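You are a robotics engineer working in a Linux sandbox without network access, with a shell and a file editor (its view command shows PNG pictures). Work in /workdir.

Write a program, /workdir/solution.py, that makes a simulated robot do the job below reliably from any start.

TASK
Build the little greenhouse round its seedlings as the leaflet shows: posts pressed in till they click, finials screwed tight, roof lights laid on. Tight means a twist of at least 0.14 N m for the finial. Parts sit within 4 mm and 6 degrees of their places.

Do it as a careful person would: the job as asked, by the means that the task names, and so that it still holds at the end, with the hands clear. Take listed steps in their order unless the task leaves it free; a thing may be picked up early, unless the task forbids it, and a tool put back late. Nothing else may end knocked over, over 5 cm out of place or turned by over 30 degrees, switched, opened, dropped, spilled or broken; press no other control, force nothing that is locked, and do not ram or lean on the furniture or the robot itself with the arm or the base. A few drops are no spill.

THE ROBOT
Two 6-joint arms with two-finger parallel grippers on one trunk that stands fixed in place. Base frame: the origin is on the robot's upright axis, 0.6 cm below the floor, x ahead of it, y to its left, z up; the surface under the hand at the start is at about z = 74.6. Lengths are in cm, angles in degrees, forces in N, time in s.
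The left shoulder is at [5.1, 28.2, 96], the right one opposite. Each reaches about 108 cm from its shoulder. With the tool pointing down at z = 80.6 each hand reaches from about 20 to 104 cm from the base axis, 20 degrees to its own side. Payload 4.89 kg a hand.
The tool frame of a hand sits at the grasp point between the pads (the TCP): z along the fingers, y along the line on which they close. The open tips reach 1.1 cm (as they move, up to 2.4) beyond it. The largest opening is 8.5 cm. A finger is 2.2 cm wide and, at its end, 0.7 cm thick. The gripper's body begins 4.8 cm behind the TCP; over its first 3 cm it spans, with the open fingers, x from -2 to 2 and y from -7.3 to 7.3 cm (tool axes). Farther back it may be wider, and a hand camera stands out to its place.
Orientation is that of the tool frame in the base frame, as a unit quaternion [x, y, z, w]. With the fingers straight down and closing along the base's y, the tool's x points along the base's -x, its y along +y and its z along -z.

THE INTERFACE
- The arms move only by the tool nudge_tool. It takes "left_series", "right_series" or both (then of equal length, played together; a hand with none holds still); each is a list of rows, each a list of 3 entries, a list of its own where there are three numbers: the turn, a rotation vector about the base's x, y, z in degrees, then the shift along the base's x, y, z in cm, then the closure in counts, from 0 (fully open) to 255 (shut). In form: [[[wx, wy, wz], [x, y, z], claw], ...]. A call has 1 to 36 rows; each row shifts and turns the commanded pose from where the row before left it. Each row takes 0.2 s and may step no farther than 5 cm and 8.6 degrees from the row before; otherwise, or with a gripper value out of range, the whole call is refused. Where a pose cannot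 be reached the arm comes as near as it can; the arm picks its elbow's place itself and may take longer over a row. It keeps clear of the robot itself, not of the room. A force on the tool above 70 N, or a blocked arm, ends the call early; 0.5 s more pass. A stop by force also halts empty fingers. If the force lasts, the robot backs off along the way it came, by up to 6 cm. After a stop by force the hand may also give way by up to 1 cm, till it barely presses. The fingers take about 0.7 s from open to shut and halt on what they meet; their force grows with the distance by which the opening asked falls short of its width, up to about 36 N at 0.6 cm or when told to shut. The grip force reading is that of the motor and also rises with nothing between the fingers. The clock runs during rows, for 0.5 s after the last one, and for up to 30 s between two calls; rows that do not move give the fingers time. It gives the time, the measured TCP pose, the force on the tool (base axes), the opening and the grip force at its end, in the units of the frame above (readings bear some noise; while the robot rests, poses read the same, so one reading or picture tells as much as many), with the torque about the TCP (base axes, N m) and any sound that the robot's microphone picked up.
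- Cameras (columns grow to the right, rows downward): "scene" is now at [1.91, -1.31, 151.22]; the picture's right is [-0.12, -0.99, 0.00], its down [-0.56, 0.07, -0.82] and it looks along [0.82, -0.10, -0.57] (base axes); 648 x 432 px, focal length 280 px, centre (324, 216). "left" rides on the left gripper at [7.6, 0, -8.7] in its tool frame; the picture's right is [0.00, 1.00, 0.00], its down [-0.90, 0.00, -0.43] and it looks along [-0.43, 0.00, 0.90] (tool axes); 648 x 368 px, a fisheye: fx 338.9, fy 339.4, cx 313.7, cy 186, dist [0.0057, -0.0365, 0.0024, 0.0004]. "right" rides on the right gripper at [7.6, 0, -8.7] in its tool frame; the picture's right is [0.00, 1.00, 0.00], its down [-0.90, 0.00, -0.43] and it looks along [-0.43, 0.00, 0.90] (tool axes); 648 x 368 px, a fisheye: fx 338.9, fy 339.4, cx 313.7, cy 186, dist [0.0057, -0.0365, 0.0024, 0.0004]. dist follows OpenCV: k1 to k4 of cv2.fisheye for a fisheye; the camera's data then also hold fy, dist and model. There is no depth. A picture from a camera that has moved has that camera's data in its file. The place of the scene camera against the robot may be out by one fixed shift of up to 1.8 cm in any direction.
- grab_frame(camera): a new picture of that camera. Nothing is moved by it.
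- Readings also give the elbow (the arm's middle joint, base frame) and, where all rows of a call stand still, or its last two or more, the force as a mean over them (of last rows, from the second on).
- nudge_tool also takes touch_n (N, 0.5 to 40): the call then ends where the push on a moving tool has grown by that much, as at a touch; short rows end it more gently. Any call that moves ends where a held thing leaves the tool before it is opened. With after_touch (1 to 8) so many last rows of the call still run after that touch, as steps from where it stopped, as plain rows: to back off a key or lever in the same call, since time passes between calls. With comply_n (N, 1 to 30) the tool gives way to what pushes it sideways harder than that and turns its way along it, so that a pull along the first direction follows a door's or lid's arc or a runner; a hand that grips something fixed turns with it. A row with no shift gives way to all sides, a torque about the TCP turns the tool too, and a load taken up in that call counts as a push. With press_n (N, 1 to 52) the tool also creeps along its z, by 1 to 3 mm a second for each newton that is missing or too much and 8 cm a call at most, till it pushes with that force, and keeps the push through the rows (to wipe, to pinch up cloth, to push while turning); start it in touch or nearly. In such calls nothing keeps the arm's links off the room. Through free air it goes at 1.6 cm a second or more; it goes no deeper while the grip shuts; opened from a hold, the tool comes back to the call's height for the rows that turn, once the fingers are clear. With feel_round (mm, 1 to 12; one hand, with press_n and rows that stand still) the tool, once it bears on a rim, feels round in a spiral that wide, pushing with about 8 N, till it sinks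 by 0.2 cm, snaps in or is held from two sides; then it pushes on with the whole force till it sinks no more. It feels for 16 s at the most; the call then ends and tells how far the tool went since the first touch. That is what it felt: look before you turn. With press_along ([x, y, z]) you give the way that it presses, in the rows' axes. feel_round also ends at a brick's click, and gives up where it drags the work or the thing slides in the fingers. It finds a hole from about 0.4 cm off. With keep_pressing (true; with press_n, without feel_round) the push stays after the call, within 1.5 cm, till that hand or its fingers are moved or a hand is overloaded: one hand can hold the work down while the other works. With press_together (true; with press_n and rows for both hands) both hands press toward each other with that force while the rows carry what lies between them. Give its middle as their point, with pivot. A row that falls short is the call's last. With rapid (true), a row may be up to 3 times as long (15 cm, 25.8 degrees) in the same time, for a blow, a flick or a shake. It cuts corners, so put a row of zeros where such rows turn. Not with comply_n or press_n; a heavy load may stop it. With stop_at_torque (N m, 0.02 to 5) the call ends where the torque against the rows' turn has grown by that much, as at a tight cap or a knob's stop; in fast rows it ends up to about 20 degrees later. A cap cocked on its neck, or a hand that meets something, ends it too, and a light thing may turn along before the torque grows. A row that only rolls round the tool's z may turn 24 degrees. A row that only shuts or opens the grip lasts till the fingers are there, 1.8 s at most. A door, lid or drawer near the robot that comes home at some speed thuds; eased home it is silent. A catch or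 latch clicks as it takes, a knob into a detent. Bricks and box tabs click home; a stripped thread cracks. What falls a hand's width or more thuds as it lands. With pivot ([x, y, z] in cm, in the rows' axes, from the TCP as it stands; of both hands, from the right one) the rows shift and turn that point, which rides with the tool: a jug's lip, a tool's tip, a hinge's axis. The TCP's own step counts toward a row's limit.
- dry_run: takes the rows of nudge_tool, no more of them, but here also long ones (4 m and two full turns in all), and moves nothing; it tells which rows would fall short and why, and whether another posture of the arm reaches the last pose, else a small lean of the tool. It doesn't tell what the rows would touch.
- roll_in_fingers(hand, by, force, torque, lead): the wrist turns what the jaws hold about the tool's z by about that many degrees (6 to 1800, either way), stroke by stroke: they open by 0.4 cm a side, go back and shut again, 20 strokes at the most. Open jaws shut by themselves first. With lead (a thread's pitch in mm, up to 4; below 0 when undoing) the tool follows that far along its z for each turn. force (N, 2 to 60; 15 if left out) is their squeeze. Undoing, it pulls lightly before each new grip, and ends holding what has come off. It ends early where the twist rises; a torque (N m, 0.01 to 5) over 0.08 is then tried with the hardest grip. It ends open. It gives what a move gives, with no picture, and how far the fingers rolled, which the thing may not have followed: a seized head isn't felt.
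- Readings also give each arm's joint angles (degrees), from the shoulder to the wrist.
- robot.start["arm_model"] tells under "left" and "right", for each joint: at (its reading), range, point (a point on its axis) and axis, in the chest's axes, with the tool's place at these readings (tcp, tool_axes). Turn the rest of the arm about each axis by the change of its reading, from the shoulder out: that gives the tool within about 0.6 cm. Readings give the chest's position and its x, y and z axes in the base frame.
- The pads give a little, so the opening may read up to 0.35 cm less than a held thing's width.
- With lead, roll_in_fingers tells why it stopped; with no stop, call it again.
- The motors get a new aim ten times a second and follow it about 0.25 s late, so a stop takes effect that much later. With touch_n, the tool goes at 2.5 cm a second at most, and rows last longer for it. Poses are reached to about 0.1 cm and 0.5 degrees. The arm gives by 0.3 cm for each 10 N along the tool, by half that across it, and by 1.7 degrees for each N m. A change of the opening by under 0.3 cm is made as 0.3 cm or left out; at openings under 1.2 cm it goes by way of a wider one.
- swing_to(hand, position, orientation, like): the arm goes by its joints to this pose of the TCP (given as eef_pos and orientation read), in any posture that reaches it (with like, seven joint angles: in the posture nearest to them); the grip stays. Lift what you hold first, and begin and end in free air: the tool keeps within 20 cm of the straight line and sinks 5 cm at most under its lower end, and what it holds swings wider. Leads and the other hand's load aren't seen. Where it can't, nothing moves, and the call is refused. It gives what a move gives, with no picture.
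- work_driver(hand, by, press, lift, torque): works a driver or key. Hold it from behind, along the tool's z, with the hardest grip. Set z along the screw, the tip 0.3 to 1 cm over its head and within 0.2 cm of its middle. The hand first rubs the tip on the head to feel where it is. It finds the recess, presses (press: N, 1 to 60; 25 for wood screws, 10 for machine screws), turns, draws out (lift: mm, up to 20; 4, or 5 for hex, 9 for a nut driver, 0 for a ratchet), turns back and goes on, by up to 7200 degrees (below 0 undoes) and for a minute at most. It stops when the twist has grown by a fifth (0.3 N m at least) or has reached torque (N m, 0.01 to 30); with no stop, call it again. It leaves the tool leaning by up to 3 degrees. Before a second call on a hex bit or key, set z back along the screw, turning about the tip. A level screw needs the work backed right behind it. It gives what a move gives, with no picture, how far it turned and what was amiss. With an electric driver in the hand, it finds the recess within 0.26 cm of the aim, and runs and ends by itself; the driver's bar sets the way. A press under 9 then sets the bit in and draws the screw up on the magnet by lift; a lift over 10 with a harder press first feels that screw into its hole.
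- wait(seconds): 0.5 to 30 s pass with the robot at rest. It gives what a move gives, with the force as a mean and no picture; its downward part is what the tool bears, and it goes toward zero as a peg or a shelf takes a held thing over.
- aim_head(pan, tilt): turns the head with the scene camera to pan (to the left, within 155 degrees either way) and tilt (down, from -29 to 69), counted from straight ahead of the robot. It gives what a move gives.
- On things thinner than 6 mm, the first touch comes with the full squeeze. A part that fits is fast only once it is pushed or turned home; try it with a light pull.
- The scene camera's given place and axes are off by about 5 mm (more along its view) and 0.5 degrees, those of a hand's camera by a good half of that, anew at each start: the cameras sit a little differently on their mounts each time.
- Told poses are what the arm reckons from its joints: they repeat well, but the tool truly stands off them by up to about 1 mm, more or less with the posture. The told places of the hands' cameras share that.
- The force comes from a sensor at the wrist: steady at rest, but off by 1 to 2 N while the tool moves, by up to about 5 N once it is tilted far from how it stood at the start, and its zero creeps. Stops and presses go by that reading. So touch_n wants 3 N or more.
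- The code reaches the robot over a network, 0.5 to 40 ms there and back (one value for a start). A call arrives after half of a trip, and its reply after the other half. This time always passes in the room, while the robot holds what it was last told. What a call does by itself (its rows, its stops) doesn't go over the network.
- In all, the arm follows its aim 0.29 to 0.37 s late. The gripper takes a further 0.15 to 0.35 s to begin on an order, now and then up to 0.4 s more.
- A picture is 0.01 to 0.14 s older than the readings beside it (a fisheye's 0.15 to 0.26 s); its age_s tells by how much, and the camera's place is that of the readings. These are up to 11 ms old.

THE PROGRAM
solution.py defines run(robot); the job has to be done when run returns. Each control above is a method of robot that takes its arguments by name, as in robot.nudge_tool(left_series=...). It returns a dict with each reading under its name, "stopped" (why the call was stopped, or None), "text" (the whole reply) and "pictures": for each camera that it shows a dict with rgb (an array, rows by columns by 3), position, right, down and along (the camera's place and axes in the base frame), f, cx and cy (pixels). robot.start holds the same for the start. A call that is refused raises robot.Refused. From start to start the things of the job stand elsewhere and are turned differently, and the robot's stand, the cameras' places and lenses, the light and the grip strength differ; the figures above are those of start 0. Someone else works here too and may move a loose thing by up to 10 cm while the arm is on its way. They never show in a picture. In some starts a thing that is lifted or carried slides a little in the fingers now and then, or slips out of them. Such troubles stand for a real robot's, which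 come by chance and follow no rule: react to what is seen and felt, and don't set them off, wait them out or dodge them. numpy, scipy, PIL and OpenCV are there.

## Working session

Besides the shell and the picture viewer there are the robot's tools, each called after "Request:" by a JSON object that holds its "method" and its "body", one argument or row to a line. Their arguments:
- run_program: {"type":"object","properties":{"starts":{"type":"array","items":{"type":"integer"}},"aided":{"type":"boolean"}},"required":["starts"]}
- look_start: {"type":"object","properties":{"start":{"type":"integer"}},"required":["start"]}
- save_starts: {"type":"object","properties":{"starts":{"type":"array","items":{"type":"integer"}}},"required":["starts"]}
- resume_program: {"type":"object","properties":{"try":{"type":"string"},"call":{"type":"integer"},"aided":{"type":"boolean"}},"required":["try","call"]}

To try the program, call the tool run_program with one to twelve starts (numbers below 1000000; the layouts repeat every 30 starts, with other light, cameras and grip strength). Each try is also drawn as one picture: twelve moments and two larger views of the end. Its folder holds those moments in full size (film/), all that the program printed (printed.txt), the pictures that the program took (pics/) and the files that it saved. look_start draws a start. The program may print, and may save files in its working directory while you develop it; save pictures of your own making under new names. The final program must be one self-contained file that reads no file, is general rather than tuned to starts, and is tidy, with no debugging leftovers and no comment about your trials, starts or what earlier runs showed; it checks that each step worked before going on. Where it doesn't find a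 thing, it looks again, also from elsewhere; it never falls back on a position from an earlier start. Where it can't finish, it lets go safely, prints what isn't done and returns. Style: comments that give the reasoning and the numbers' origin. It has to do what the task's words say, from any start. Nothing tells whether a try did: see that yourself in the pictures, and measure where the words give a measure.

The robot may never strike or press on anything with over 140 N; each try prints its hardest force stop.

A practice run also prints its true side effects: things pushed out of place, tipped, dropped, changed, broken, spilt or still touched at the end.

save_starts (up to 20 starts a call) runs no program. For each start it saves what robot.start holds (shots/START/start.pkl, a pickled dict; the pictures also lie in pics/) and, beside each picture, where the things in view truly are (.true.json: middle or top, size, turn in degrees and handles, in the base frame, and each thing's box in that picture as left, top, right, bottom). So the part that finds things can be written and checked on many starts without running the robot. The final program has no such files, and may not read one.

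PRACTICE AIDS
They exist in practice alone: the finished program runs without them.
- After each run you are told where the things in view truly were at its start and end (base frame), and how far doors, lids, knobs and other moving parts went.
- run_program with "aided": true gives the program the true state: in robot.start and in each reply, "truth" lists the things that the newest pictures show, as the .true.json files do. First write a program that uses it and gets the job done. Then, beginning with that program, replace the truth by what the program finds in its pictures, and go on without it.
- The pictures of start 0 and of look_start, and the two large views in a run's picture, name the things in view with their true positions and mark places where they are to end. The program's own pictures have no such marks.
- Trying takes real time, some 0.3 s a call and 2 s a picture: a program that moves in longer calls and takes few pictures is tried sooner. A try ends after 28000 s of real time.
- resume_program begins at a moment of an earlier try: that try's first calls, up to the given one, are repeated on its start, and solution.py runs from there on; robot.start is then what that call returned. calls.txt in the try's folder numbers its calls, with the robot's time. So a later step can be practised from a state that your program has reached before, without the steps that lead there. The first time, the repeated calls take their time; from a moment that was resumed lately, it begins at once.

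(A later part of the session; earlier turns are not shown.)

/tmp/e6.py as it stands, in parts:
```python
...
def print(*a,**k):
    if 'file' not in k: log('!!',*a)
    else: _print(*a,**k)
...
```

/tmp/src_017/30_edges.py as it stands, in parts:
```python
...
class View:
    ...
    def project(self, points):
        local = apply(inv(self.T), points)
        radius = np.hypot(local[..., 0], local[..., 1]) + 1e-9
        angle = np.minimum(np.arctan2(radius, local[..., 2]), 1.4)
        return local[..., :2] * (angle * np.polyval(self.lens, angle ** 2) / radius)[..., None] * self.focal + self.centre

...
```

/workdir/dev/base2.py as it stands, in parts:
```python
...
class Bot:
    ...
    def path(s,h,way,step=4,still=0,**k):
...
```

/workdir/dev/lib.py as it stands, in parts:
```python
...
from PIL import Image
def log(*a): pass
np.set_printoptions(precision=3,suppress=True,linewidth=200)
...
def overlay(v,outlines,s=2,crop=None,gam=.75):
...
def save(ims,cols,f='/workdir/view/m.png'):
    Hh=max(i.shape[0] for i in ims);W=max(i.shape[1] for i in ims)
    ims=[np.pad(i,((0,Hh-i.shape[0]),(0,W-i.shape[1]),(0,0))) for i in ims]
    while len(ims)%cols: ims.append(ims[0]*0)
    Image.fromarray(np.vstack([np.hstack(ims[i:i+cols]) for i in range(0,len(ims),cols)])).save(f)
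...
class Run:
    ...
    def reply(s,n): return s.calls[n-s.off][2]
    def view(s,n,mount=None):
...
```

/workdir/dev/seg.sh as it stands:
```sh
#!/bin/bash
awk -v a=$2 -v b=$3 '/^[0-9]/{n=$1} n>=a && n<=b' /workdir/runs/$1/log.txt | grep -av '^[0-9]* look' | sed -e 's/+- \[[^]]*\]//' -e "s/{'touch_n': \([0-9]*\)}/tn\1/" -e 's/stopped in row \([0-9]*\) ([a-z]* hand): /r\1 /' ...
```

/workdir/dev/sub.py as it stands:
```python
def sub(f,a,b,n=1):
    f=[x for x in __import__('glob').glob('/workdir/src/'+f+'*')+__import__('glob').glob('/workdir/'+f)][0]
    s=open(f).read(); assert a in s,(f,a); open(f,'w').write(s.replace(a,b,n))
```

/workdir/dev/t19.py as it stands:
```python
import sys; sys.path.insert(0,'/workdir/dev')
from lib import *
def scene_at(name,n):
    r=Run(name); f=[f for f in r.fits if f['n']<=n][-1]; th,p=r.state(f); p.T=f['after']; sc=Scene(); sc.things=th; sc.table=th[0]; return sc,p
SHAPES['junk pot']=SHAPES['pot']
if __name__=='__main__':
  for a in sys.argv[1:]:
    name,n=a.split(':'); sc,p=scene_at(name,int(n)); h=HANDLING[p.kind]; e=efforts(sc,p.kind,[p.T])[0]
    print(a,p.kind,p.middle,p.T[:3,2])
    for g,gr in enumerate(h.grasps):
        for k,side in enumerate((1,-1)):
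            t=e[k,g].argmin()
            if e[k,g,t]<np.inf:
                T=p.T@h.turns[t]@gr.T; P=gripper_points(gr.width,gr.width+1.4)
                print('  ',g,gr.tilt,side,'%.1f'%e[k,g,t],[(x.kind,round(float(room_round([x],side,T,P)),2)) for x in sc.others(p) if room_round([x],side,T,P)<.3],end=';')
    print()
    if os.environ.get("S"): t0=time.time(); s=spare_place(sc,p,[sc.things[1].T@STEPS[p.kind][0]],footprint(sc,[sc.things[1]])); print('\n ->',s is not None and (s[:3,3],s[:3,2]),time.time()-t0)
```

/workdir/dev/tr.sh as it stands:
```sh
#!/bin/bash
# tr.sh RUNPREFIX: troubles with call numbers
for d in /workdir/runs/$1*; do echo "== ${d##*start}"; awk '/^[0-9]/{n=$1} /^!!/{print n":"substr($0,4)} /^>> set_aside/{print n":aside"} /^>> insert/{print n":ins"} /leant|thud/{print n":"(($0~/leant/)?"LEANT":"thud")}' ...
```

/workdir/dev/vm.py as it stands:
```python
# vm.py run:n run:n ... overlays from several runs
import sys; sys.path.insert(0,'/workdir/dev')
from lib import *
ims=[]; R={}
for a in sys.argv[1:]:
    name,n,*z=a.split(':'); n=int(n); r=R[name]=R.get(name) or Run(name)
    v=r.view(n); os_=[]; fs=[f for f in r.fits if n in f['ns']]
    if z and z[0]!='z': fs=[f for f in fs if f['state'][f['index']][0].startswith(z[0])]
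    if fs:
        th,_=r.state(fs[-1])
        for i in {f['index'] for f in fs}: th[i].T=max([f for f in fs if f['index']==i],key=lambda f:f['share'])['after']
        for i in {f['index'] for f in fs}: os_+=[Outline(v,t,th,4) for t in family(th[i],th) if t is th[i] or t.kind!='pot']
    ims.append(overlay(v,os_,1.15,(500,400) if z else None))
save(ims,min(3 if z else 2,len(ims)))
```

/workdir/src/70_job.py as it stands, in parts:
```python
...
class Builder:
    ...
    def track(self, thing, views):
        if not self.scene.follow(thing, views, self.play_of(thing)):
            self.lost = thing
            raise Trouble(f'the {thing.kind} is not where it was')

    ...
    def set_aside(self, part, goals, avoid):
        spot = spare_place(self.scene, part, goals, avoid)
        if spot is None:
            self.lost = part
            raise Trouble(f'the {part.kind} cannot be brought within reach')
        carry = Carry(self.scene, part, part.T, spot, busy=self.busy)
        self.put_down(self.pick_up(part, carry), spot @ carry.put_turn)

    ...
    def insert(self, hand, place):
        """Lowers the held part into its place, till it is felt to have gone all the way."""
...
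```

```bash
cd /workdir; dev/tr.sh 018 | sed -e 's/FOUND pot[^|]*|//g' -e 's/FOUND plinth[^|]*|//g' -e 's/[0-9]*:thud|//g' -e 's/cannot be brought within reach/NOREACH/g' -e 's/ err[^|]*//g' -e 's/is not where it was/gone/g'
```

```text
== 1
39:47:ins|48:DROP pot|64:73:ins|94:ins|114:DROP pot|130:139:ins|157:ins|176:ins|177:DROP pot|193:193:aside|215:ins|237:ins|238:DROP post|254:FOUND post [82.0 20.6 2.2] tilt 105|254:aside|254:post NOREACH|260:FOUND post [82.0 20.6 2.2] tilt 105|260:aside|260:post NOREACH|266:FOUND post [82.0 20.6 2.1] tilt 105|266:aside|266:post NOREACH|272:FOUND post [82.0 20.6 2.1] tilt 106|272:aside|272:post NOREACH|278:FOUND post [82.0 20.6 2.2] tilt 105|278:aside|278:post NOREACH; giving up|278:SKIPPED post 1|286:ins|287:DROP post|303:FOUND post [84.0 22.3 0.9 ] tilt 90|303:aside|303:post NOREACH|309:FOUND post [84. 22.3 0.9] tilt 88|309:aside|309:post NOREACH|315:FOUND post [84.1 22.3 0.9 ] tilt 88|315:aside|315:post NOREACH|321:FOUND post [84.1 22.3 0.9] tilt 87|321:aside|321:post NOREACH|327:FOUND post [84.0 22.3 0.9 ] tilt 87|327:aside|327:post NOREACH; giving up|327:SKIPPED post 1|337:ins|338:DROP post|354:FOUND post [69.1 4.0 1.5] tilt 84|354:aside|369:aside|384:aside|384:post NOREACH|390:FOUND post [69.1 4.1 1.1] tilt 89|390:aside|390:post NOREACH|396:FOUND post [69.1 3.8 1.2 ] tilt 89|396:aside|396:post NOREACH|402:FOUND post [69.1 3.8 1.1] tilt 90|402:aside|402:post NOREACH|408:FOUND post [69.1 3.9 1.0] tilt 91|408:aside|408:post NOREACH; giving up|408:SKIPPED post 1|418:DROP post|428:FOUND post [74.0 26.8 6.5 ] tilt 1|438:ins|450:The greenhouse is built.|
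== 12
22:aside|37:aside|52:aside|82:90:ins|91:DROP pot|107:116:ins|135:ins|136:DROP pot|152:160:ins|183:ins|184:DROP pot|200:200:aside|222:ins|245:DROP pot|255:263:ins|264:DROP pot|280:288:ins|312:ins|333:ins|353:ins|354:DROP post|370:FOUND post [80.1 26.6 1.2] tilt 88|370:aside|370:post NOREACH|376:FOUND post [80.0 26.6 1.1] tilt 88|376:aside|376:post NOREACH|382:FOUND post [80.0 26.6 1.2] tilt 87|382:aside|382:post NOREACH|388:FOUND post [80.0 26.6 1.2] tilt 87|388:aside|388:post NOREACH|394:FOUND post [80.1 26.6 1.2] tilt 86|394:aside|394:post NOREACH; giving up|394:SKIPPED post 1|403:DROP post|413:FOUND post [75.8 24.7 6.5 ] tilt 1|422:ins|423:DROP post|451:FOUND post [66.5 26.9 4.8 ] tilt 0|451:a post is not seen|475:FOUND post [66.5 26.9 4.8 ] tilt 0|475:a post is not seen|499:FOUND post [66.5 26.9 4.8 ] tilt 0|499:a post is not seen|523:FOUND post [66.5 26.9 4.8 ] tilt 0|523:a post is not seen; giving up|523:SKIPPED post 1|531:ins|543:The greenhouse is built.|
== 14
38:46:ins|66:ins|86:ins|106:ins|125:ins|145:ins|146:DROP post|162:FOUND post [84.6 21.9 0.9 ] tilt 90|162:aside|162:post NOREACH|168:FOUND post [84.5 21.8 0.9] tilt 91|168:aside|168:post NOREACH|174:FOUND post [84.5 21.8 0.8] tilt 92|174:aside|174:post NOREACH|180:FOUND post [84.5 21.8 0.9] tilt 92|180:aside|180:post NOREACH|186:FOUND post [84.5 21.8 0.9] tilt 93|186:aside|186:post NOREACH; giving up|186:SKIPPED post 1|194:ins|218:ins|219:DROP post|235:FOUND post [72.0 29.5 2.3] tilt 100|235:aside|250:aside|250:post NOREACH|256:FOUND post [71.9 29.5 2.2] tilt 101|256:aside|256:post NOREACH|262:FOUND post [72. 29.5 2.1] tilt 101|262:aside|262:post NOREACH|268:FOUND post [72.0 29.5 2.2] tilt 100|268:aside|268:post NOREACH|274:FOUND post [71.9 29.5 2.1] tilt 101|274:aside|274:post NOREACH; giving up|274:SKIPPED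 post 1|282:ins|283:DROP post|299:FOUND post [66.2 26.1 0.9 ] tilt 90|307:ins|319:The greenhouse is built.|
== 3
22:aside|53:61:ins|80:ins|99:ins|100:DROP pot|116:124:ins|125:DROP pot|141:149:ins|168:ins|190:ins|211:ins|212:DROP post|222:FOUND post [73.2 9.9 6.5 ] tilt 1|231:DROP post|241:FOUND post [73.2 4.9 6.5 ] tilt 0|250:ins|251:DROP post|267:FOUND post [80.1 -13.8 0.7] tilt 91|267:aside|267:post NOREACH|273:FOUND post [80.0 -13.7 0.7] tilt 92|273:aside|273:post NOREACH|279:FOUND post [80.0 -13.8 0.7] tilt 92|279:aside|279:post NOREACH; giving up|279:SKIPPED post 1|288:ins|289:DROP post|305:FOUND post [80.8 -0.0 0.9 ] tilt 90|305:aside|305:post NOREACH|311:FOUND post [80.7 -0.1 0.9] tilt 88|311:aside|311:post NOREACH|317:FOUND post [80.7 -0.1 0.9] tilt 88|317:aside|317:post NOREACH|323:FOUND post [80.7 -0.0 0.8] tilt 88|323:aside|323:post NOREACH|329:FOUND post [80.7 -0.1 0.9] tilt 87|329:aside|329:post NOREACH; giving up|329:SKIPPED post 1|338:ins|359:ins|376:The greenhouse is built.|
== 5
30:ins|54:ins|55:DROP pot|71:79:ins|103:ins|104:DROP pot|120:129:ins|150:ins|172:ins|173:DROP pot|189:197:ins|218:ins|219:DROP post|252:FOUND post [76.1 9.7 4.8 ] tilt 0|252:a post is not seen|294:FOUND post [74.7 13.8 6.0] tilt 1|303:ins|328:ins|329:DROP post|339:FOUND post [73.1 23.7 6.4] tilt 5|348:DROP post|358:FOUND post [72.1 28.6 6.5 ] tilt 1|366:ins|367:DROP post|383:FOUND post [68.2 -8.0 0.9 ] tilt 90|383:aside|399:aside|421:ins|442:ins|465:ins|477:The greenhouse is built.|
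== 9
32:DROP pot|42:50:ins|69:ins|90:ins|116:DROP pot|126:135:ins|156:ins|175:ins|176:DROP post|192:FOUND post [85.4 0.9 3.2] tilt 88|192:aside|192:post NOREACH|198:FOUND post [85.3 0.8 3.3] tilt 87|198:aside|198:post NOREACH|204:FOUND post [85.3 0.8 3.2] tilt 87|204:aside|204:post NOREACH|210:FOUND post [85.4 0.8 3.2] tilt 87|210:aside|210:post NOREACH|216:FOUND post [85.4 0.8 3.1] tilt 88|216:aside|216:post NOREACH; giving up|216:SKIPPED post 1|225:ins|248:ins|249:DROP post|277:FOUND post [77.3 29.1 6.5 ] tilt 0|277:a post is not seen|301:FOUND post [77.3 29.1 6.5 ] tilt 0|301:a post is not seen|325:FOUND post [77.3 29.1 6.5 ] tilt 0|325:a post is not seen|349:FOUND post [77.3 29.1 6.5 ] tilt 0|349:a post is not seen|373:FOUND post [77.3 29.1 6.5 ] tilt 0|373:a post is not seen; giving up|373:SKIPPED post 1|382:ins|383:DROP post|411:FOUND post [76.0 18.9 4.8 ] tilt 0|411:a post is not seen|435:FOUND post [76.0 18.9 4.8 ] tilt 0|435:a post is not seen|459:FOUND post [76.0 18.9 4.8 ] tilt 0|459:a post is not seen|483:FOUND post [76.0 18.9 4.8 ] tilt 0|483:a post is not seen|507:FOUND post [76.0 18.9 4.8 ] tilt 0|507:a post is not seen; giving up|507:SKIPPED post 1|507:The greenhouse is built.|
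```

```bash
cd /workdir && sed -i 's/^def log(\*a): pass/def log(*a): pass\nfor _k in list(SHAPES): SHAPES["junk "+_k]=SHAPES[_k]/' dev/lib.py && python dev/vm.py 018_start1:250:post 018_start1:299:post 018_start1:350:post 018_start12:366:post 018_start14:158:post 018_start14:231:post 018_start3:263:post 018_start3:301:post 018_start9:188:post; python dev/t19.py 018_start1:254 018_start1:303 018_start1:390 018_start12:370 018_start14:162 018_start14:256 018_start3:267 018_start3:305 018_start9:192 | sed -e "s/[(),']//g" -e 's/  */ /g' | cut -c1-700
```

```text
018_start1:254 post [81.715 20.924 76.7 ] [ 0.755 -0.602 0.259]
 6 0 1 1.1 [short pane 0.16 short pane 0.2 post 0.0]; 7 20 1 3.2 [short pane 0.07 short pane 0.23 post -0.04 post 0.15]; 9 0 1 1.4 [short pane 0.16 short pane 0.2]; 10 20 1 1.8 [short pane -0.0];
018_start1:303 post [83.049 23.023 76.531] [-0.822 0.569 0.018]
 4 -40 1 4.7 [post rack -0.35 junk post -0.44]; 4 -40 -1 5.8 [post rack -0.35 junk post -0.44]; 6 0 1 1.5 [post -0.09 junk post -0.42]; 6 0 -1 2.5 [post -0.09 junk post -0.42]; 9 0 1 1.1 [post 0.06 junk post -0.42]; 9 0 -1 2.3 [post 0.06 junk post -0.42]; 10 20 1 2.1 [post -0.13 junk post -0.31]; 10 20 -1 2.8 [post -0.13 junk post -0.31]; 11 40 1 4.4 [post rack -0.35 junk post -0.44]; 11 40 -1 5.7 [post rack -0.35 junk post -0.44];
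018_start1:390 post [69.18 4.127 75.713] [ 0.076 -0.997 0.015]
 4 -40 -1 4.4 [table -0.36 plinth -1.58 pot -1.71]; 6 0 1 1.0 [table -0.38 plinth -0.93 pot -1.73]; 6 0 -1 1.1 [table -0.38 plinth -0.93 pot -1.73]; 7 20 1 2.2 [table -0.37 plinth -1.01 pot -1.68 pot -1.16]; 7 20 -1 3.8 [table -0.37 plinth -1.01 pot -1.68 pot -1.16]; 8 40 1 4.6 [table -0.36 plinth -1.69 pot -1.09 pot -1.16]; 9 0 1 1.2 [table -0.38 plinth -0.93 pot -1.73]; 9 0 -1 1.0 [table -0.38 plinth -0.93 pot -1.73]; 10 20 1 3.1 [table -0.35 plinth -1.01 pot -1.74]; 10 20 -1 2.1 [table -0.35 plinth -1.01 pot -1.74]; 11 40 -1 4.4 [table -0.36 plinth -1.58 pot -1.71];
018_start12:370 post [79.695 26.748 76.196] [ 0.051 -0.995 -0.083]
 4 -40 1 4.5 [pane rack -0.68 short pane -0.06 post rack -0.83 post -0.11]; 4 -40 -1 4.7 [pane rack -0.68 short pane -0.06 post rack -0.83 post -0.11]; 6 0 1 0.4 [pane rack -0.65 short pane -0.12 post rack -0.72 post -0.11 post -0.08]; 7 20 1 1.2 [pane rack -0.45 short pane -0.04 post rack -0.61 post -0.25 post -0.07]; 8 40 1 3.4 [pane rack -0.5 short pane 0.21 post rack -0.75 post -0.16 post -0.22]; 9 0 1 0.5 [pane rack -0.65 short pane -0.12 post rack -0.72 post -0.11]; 10 20 1 1.9 [pane rack -0.66 short pane -0.17 post rack -0.73 post -0.18]; 10 20 -1 2.9 [pane rack -0.66 short pane -0.17 post rack -0.73 post -0.18]; 11 40 1 4.7 [plinth -0.5 pane rack -0.68 short pane -0.06 post rack -0.8
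018_start14:162 post [85.17 21.744 75.437] [-0.903 0.428 0.036]
 4 -40 1 4.5 [table -0.09 plinth 0.26 short pane -0.03]; 4 -40 -1 4.9 [table -0.09 plinth 0.26 short pane -0.03]; 9 0 1 0.9 [table -0.13 plinth -0.17 short pane 0.0 post -0.08 pot -1.14]; 10 20 1 1.9 [table -0.07 plinth -0.06 short pane 0.19 post -0.05 pot 0.29]; 10 20 -1 2.7 [table -0.07 plinth -0.06 short pane 0.19 post -0.05 pot 0.29]; 11 40 1 4.1 [table -0.09 plinth 0.26 short pane -0.03]; 11 40 -1 4.7 [table -0.09 plinth 0.26 short pane -0.03];
018_start14:256 post [71.945 29.501 76.305] [-0.29 -0.939 -0.185]
 6 0 1 3.1 [table -0.62 finial 0.3]; 6 0 -1 3.3 [table -0.62 finial 0.3]; 7 20 1 3.5 [table -0.33]; 8 40 1 4.9 [table -0.41 post 0.22]; 9 0 1 3.0 [table -0.62 finial 0.3]; 9 0 -1 2.9 [table -0.62 finial 0.3]; 10 20 1 4.8 [table -0.51 finial -0.08]; 10 20 -1 4.7 [table -0.51 finial -0.08];
018_start3:267 post [ 79.829 -13.883 75.904] [ 0.102 -0.995 0.003]
 6 0 1 3.5 [table -0.57 plinth -2.35 pot -0.72 pot -3.11 pot -0.36]; 6 0 -1 3.7 [table -0.57 plinth -2.35 pot -0.72 pot -3.11 pot -0.36]; 7 20 1 4.6 [table -0.57 plinth -2.54 pot -0.7 pot -2.25 pot 0.27 pot -2.98 pot -1.53]; 7 20 -1 4.7 [table -0.57 plinth -2.54 pot -0.7 pot -2.25 pot 0.27 pot -2.98 pot -1.53]; 9 0 1 3.8 [table -0.57 plinth -2.35 pot -0.72 pot -3.11 pot -0.47]; 9 0 -1 3.6 [table -0.57 plinth -2.35 pot -0.72 pot -3.11 pot -0.47]; 10 20 1 5.9 [table -0.57 plinth -2.06 pot -0.25 pot -3.27]; 10 20 -1 4.7 [table -0.57 plinth -2.06 pot -0.25 pot -3.27];
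018_start3:305 post [80.336 -0.031 75.824] [ 0.772 -0.636 -0.015]
 7 20 1 3.3 [table -0.51 short pane -0.15 short pane -0.16];
018_start9:192 post [85.33 1.019 77.786] [-0.752 -0.659 0.025]
 4 -40 1 5.1 [plinth -0.18 pot -2.68 pot -1.69]; 5 -50 1 6.0 [plinth -0.19 pot -2.7 pot -0.02 pot -1.74]; 6 0 -1 2.3 [plinth -0.21 pot -2.66 pot -1.99]; 9 0 -1 1.9 [plinth -0.21 pot -2.66 pot -1.99]; 10 20 -1 1.6 [plinth -0.17 pot -2.63 pot -1.69]; 11 40 1 5.0 [plinth -0.18 pot -2.68 pot -1.69]; 11 40 -1 3.8 [plinth -0.18 pot -2.68 pot -1.69];
```

View /workdir/view/m.png

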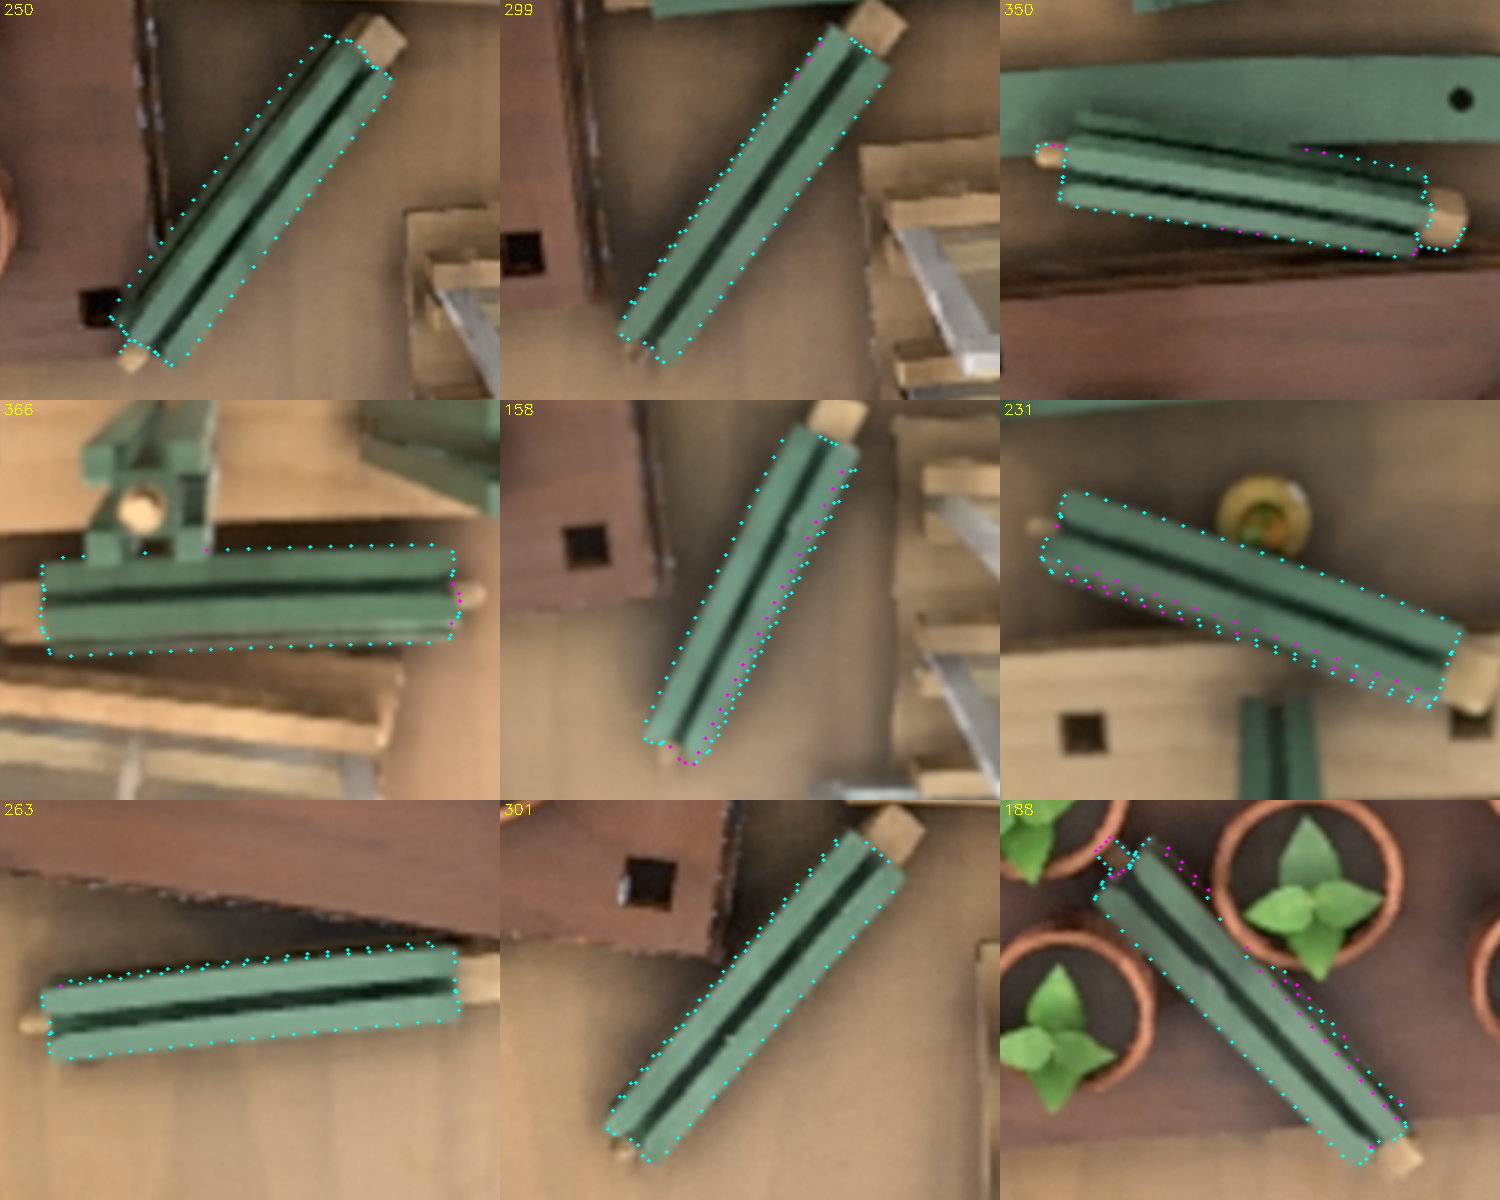

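```bash
cd /workdir && python dev/vm.py 018_start9:255 018_start9:389 018_start5:224 018_start12:429; dev/seg.sh 018_start9 249 278 | grep -a 'fallen\|seek' | head -30;  dev/seg.sh 018_start9 383 412 | grep -a 'fallen\|seek' | head -8; dev/seg.sh 018_start5 219 253 | grep -a 'fallen\|seek' | head -30
```

```text
seek post 0.4926054 0.11039141567440426
seek post 0.4014186 0.11633748772701491
seek post 0.3995998 0.106964623749513
seek post 0.33083034 0.0
seek post 0.32535318 0.08157363287686659
fallen post 0.008902684426287931 0 [95.95 24.72 76.9 ] [0.27 -0.94 0.19]
fallen post 0.007415783779009931 0 [96.64 24.84 76.35] [0.14 -0.97 0.21]
fallen post 0.004597965649479912 0 [93.78 25.6 75.8 ] [0.96 0.29 0. ]
fallen post 0.004400811221938239 0.11191830202794754 [94.06 26.31 76.1 ] [0.99 0.15 -0.07]
fallen post 0.003991013198132621 0.150631341040208 [94.66 27.4 76.2 ] [-0.93 -0.31 0.2 ]
fallen post 0.003775618843043393 0 [96.71 24.93 77.97] [-0.08 -0.91 0.4 ]
fallen post 0.0032312402063418497 0 [90.81 28.66 77. ] [-0.14 -0.97 -0.2 ]
fallen post 0.0026270346899782727 0 [94.51 29.41 76.85] [0.89 -0.43 -0.16]
fallen post 0.0023917975167879247 0 [94.43 24.27 76.2 ] [0.99 -0.11 -0.07]
fallen post 0.002355636072602446 0 [91.13 28.47 76.93] [-0.09 -0.99 -0.08]
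fallen post 0.0022213197910049914 0.23528301013069042 [91.17 26.9 78.28] [0.03 0.94 -0.34]
fallen post 0.001817070218052774 0 [91.4 27.28 77.97] [0.08 0.91 -0.41]
seek post 0.742281 0.10304322710183414
seek post 0.71794647 0.0534534901181879
seek post 0.638934 0.03597301909456935
seek post 0.5854434 0.10264757121322722
seek post 0.52301395 0.011938370756855516
fallen post 0.02960155131401654 0.3361511273055181 [77.49 37.01 80.18] [-0.28 -0.3 0.91]
fallen post 0.01960096896011986 0.37729308100434794 [125.37 -30.63 79.92] [0.6 0.17 0.78]
fallen post 0.019600877456402478 0.04409713010083277 [123.46 -33.66 80.35] [0.29 -0.29 0.91]
fallen post 0.019411564017118698 0.0 [124.03 60.04 79.86] [-0.23 0.51 0.83]
fallen post 0.017644501515859022 0.0 [122.9 59.14 80.31] [-0.03 0.18 0.98]
fallen post 0.016312178522680826 0.0 [126.26 58.45 80.28] [-0.2 0.08 0.98]
fallen post 0.016279615384598538 0.3676166314913134 [123.3 -51.53 81.17] [0.41 0.14 0.9 ]
fallen post 0.01571386132170831 0.026854327036249917 [130.18 55.38 79.67] [0.61 -0. 0.79]
seek post 0.3277967 0.11205597581638427
seek post 0.31332606 0.09336913780526787
seek post 0.30050644 0.06882751967658861
seek post 0.22973591 0.04717343726348788
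seek post 0.18650153 0.11218637763826973
fallen post 0.009801070396096456 0.44420249103096393 [89.49 26.79 76.71] [0.94 0.3 0.15]
fallen post 0.006552192917157261 0 [82.19 4.39 75.64] [0.6 0.8 -0.04]
fallen post 0.006294061992611733 0 [92.99 28.09 76.77] [0.71 0.69 0.11]
seek post 0.84088874 0.1402511588955214
seek post 0.6547719 0.31421189325238585
seek post 0.5993125 0.19708814282922943
seek post 0.5682119 0.08621017490529295
seek post 0.41584894 0.051330246511003964
fallen post 0.024098480828452697 0.24563296083536376 [63.43 -5.42 74.65] [0.07 -1. -0.07]
fallen post 0.004074958514780353 0 [93. 28.93 77.22] [0.47 -0.88 -0.07]
fallen post 0.001312731424669111 0 [90.2 26.13 75.37] [0.99 0.16 0.01]
fallen post 0.001094347704884729 0 [90.39 24.45 76.04] [-0.88 -0.47 0.01]
fallen post 0.0006670822237552876 0 [93.88 26.53 77.23] [0.83 0.37 0.42]
fallen post 0.00036310580755131576 0 [90.73 26.3 75.87] [-0.73 0.64 0.24]
fallen post 0.0 0 [94.08 27.1 75.75] [0.62 -0.75 0.23]
fallen post 0.0 0 [93.51 26.25 76.12] [0.47 0.84 -0.28]
fallen post 0.0 0 [81.96 -4.74 74.7 ] [0.42 0.91 -0.06]
fallen post 0.0 0 [93.77 27.46 74.76] [0.99 -0.12 0.03]
fallen post 0.0 0 [91.46 25.4 75.72] [0.04 0.98 0.21]
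fallen post 0.0 0 [77.22 -2.41 74.65] [0.8 0.6 0.03]
seek post 0.7189917 0.0
seek post 0.6643873 0.5328509950124953
seek post 0.6087148 0.07237415403077038
seek post 0.55958927 0.06295287881734643
seek post 0.5384302 0.0
seek post 0.69733256 0.43465320212962194
seek post 0.23105624 0.046675569234371404
fallen post 0.16959460993166536 0.5875404815102595 [74.71 14. 79.28] [0.01 -0. 1. ]
fallen post 0.023150928420749662 0.2275473393490159 [131.18 -39.09 80.04] [0.42 -0.03 0.91]
fallen post 0.02301935407416096 0.0355072980715867 [129.31 -30.83 79.55] [0.22 0.43 0.87]
fallen post 0.022527417737424896 0.06904946260301652 [129.38 -28.35 79.8 ] [0.23 -0.01 0.97]
fallen post 0.022248227084009243 0.47534871827563996 [130.21 -31.68 80.12] [0.37 0. 0.93]
fallen post 0.021961035254674754 0.4463064075354848 [130.22 -31.8 80.09] [0.42 0.24 0.88]Traceback (most recent call last):
  File "/workdir/dev/vm.py", line 7, in <module>
    v=r.view(n); os_=[]; fs=[f for f in r.fits if n in f['ns']]
  File "/workdir/dev/lib.py", line 92, in view
    name,k,q=s.calls[n-s.off]; p=dict(q['pictures'][k['camera']]); p['rgb']=cv2.imdecode(p['rgb'],1); c=k['camera']
                                      ~^^^^^^^^^^^^
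KeyError: 'pictures'
```

View /workdir/view/m.png

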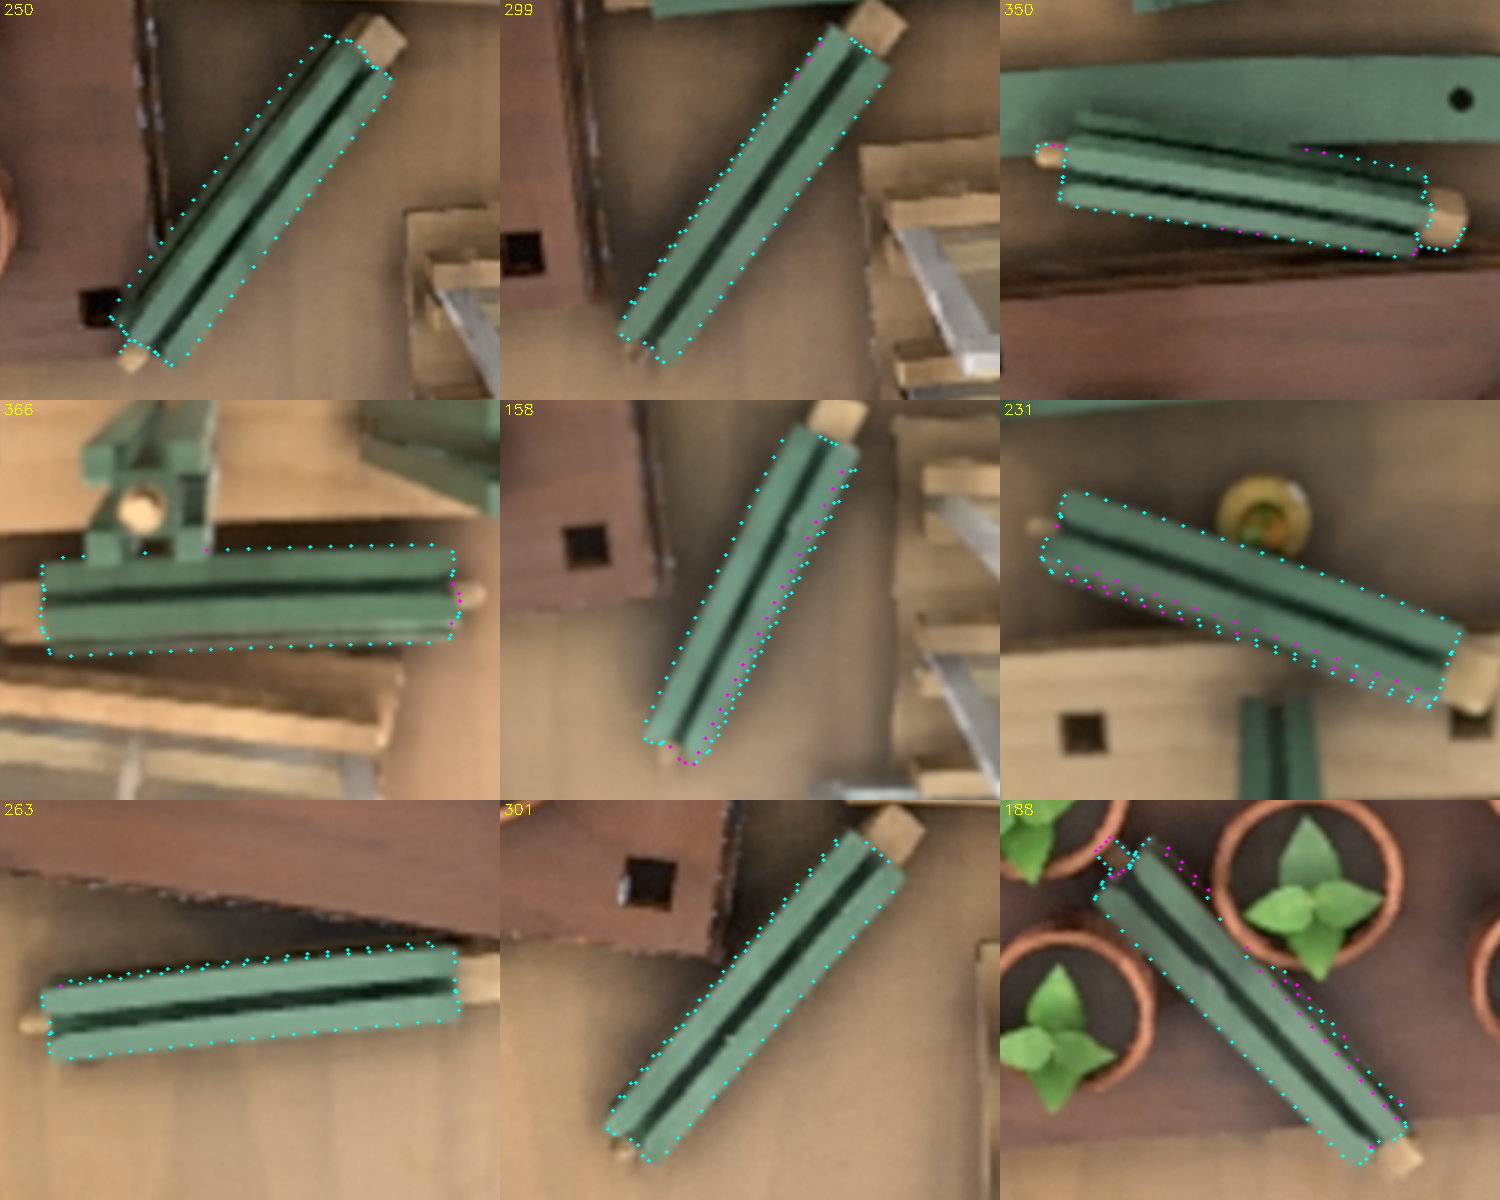

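```bash
cd /workdir && python - <<'EOF'
import sys; sys.path.insert(0,'/workdir/dev')
from sub import sub
sub('dev/vm.py',"    v=r.view(n);","    while r.calls[n-r.off][0]!='grab_frame': n+=1\n    v=r.view(n);")
sub('dev/vm.py',"overlay(v,os_,1.15,(500,400) if z else None)","overlay(v,os_,1.0,(400,300) if z and z[0]!='-' else None)")
sub('dev/vm.py',"min(3 if z else 2","min(3 if z and z[0]!='-' else 2")
EOF
python dev/vm.py 018_start9:252:- 018_start9:386:- 018_start5:222:- 018_start5:290:-
```

```text
(no output)
```

View /workdir/view/m.png

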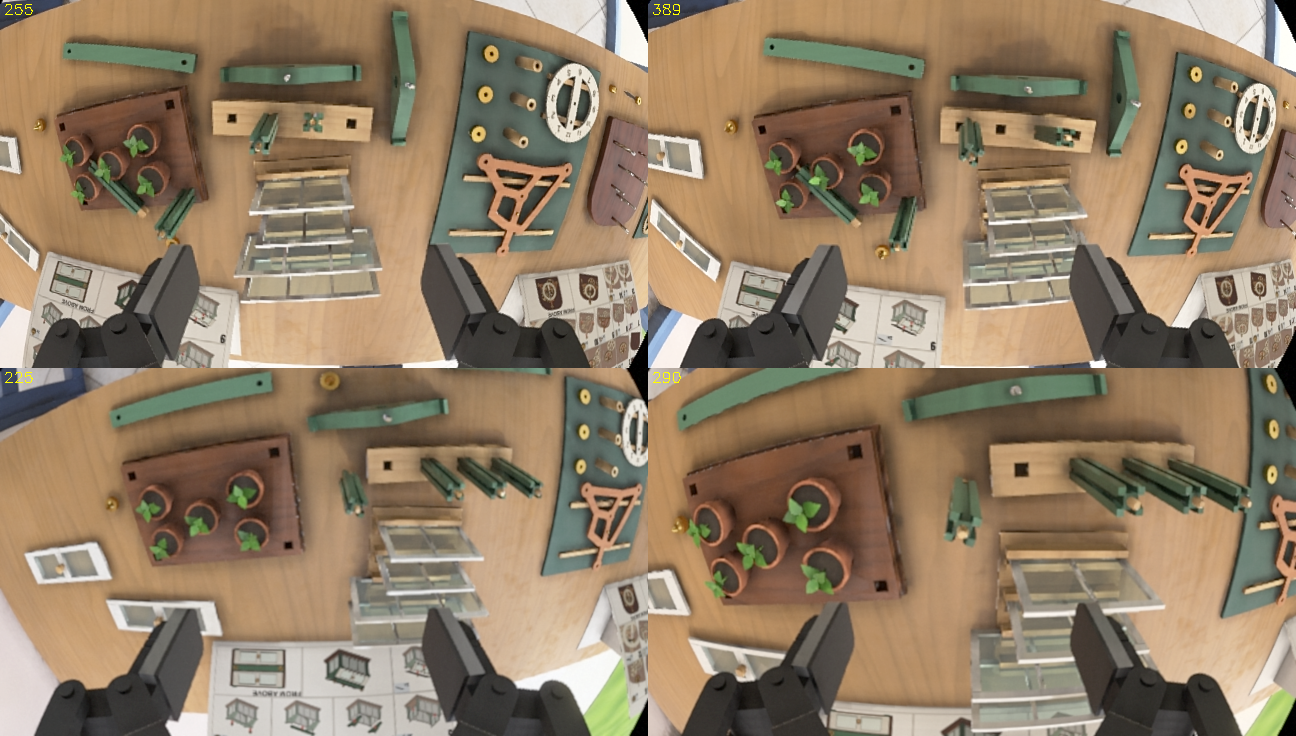

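```bash
cd /workdir && dev/seg.sh 018_start9 243 260 | grep -av 'fallen\|seek' | head -40; python dev/vm.py 018_start9:255:z 018_start9:257:z 018_start9:259:z 2>&1 | tail -1
```

```text
 fit 243 post [-0.02 0.05 0. -0.2 0.11 0.06] 0.67/0.50 of 72
 fit 243 post [0.02 0.47 0. 2.55 -0.2 0.85] 0.73/0.61 of 74
244 l 2 [-0. 0.14 0.02] 159 p [77.35 29.22 89.89] F [0.1 -0.1 0.3] w 3.2
245 l 12 [0.03 -0.09 -4.49] 159 tn4 p [77.36 29.02 85.47] F [-0.2 -0.5 0.4] w 3.2
246 l 1 [0.02 0.11 -0.07] 159 p [77.36 29.15 85.37] F [-0.1 -0.6 0.6] w 3.2
247 l 1 [0. 0. 0.] 255 p [77.37 29.15 85.39] F [0.0 -0.6 0.9] w 1.79
248 l 5 [0.03 -0.04 4.5 ] 255 p [77.41 29.17 89.93] F [-0.3 0.0 0.1] w 1.79
>> insert [-9.8 6.3 2.4]|90
249 l 4 [0. 0. 12.] 165 p [77.44 29.14 101.9] F [0.1 -0.1 0.2] w 2.99 heard: thud
!! DROPPED post from [77.41 29.16 92.46]
250 l 3 [0 0 4] 255 p [77.45 29.15 105.9] F [0.2 -0.4 -0.1] w 0.0
!! slipped out; trying again
251 wait r 0 {'seconds': 0.5} p [38.0 -31.99 105.92] F [0.3 -0.1 -0.8] w 8.48
>> let_go 
252 l 1 [0. 0. 0.] 225 p [77.45 29.15 105.9] F [0.2 -0.5 0.0] w 0.99
253 l 4 [0. 0. 4.5] 225 p [77.39 29.16 110.42] F [0.1 -0.6 0.1] w 0.99
>> find_again post[77.38 29.09 75.95]
254 l 14 [-2.87 -0.05 -2.09] 0 p [74.57 29.11 108.29] F [0.3 -0.3 0.3] w 8.48
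256 l 8 [-8.85 12. 0.04] 0 p [65.68 41.12 108.38] F [0.1 -0.9 0.3] w 8.48
258 l 12 [15.44 -24.01 -0.05] 0 p [81.2 17.06 108.25] F [-0.1 -0.2 0.4] w 8.48
 fit 255 short pane [0.08 -0. 0. 0.09 -1.01 0.17] 0.97/0.97 of 338
 fit 255 short pane [0.12 -0.02 0. -0.07 -1.18 -0.04] 0.85/0.83 of 313
 fit 255 long pane [0.13 -0.01 0. 0.09 -1.19 0.23] 0.94/0.93 of 365
 fit 255 post [0.02 0.18 0. 0.61 -0.14 -0.02] 0.71/0.75 of 205
 fit 255 post [-0. 0.24 0. 0.95 -0.03 0.48] 0.66/0.73 of 204
 fit 255 gable [-0.07 0.03 0. 0. 0. 0.15] 0.94/0.90 of 391
 fit 255 gable [-0.04 -0.01 0. 0. 0. -0.16] 0.91/0.85 of 411
 fit 255 post [-0.1 0.05 0. 0.02 0.67 0.03] 0.17/0.07 of 212
 fit 255 post [-0.27 -0.3 0. -1.04 -6.66 -4.09] 0.28/0.17 of 198
 fit 255 post [-0.07 0.24 0. 0. 0. 0.09] 0.11/0.10 of 144
 fit 255 post [0.3 0.28 0. 0. 0. 0.19] 0.12/0.11 of 103
 fit 255 post [0.09 0.01 0. 0. 0. 0.04] 0.11/0.10 of 103
 fit 255 post [-0. 0. 0. 0. 0. -0.] 0.00/0.01 of 186
 fit 255 post [0. -0.03 0. 0. 0. -0.28] 0.08/0.01 of 146
 fit 255 post [0. 0. 0. 0. 0. 0.] 0.00/0.00 of 1
 fit 255 post [0. 0. 0. 0. 0. 0.] 0.00/0.00 of 0
 fit 255 post [0. 0. 0. 0. 0. 0.] 0.00/0.00 of 2
 fit 255 post [-0.19 -0. -0.08 0.21 -1.89 -0.45] 0.11/0.15 of 12
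 fit 255 post [0.05 -0.01 0.02 -0.04 0.49 0.25] 0.15/0.18 of 9
 fit 255 post [0. 0. 0. 0. 0. 0.] 0.00/0.00 of 0
```

```bash
cd /workdir && cat > dev/t21.py <<'EOF'
import sys; sys.path.insert(0,'/workdir/dev')
from lib import *
r=Run('018_start9'); ims=[]
for n,c in ((255,(77.4,29,81)),(257,(77.4,29,81)),(259,(77.4,29,81)),(389,(77.4,19,81)),(391,(77.4,19,81)),(393,(77.4,19,81))):
    v=r.view(n); p=v.project(np.array(c)); s=4
    ims.append(cv2.warpAffine((255*(v.rgb/255.)**.7).astype(np.uint8),np.array([[s,0,200-s*p[0]],[0,s,170-s*p[1]]]),(400,340),flags=cv2.INTER_CUBIC))
save(ims,3)
for n in (243,255,389): print([ (t['centre'],t['tilt'],t['yaw']) for t in r.reply(n)['truth'] if 'post' in t['name']])
EOF
python dev/t21.py
```

```text
[([87.0, 12.2, 81.5], 0, -175.0)]
[([87.0, 12.2, 81.5], 0, -175.0)]
[([87.0, 12.2, 81.5], 0, -175.0)]
```

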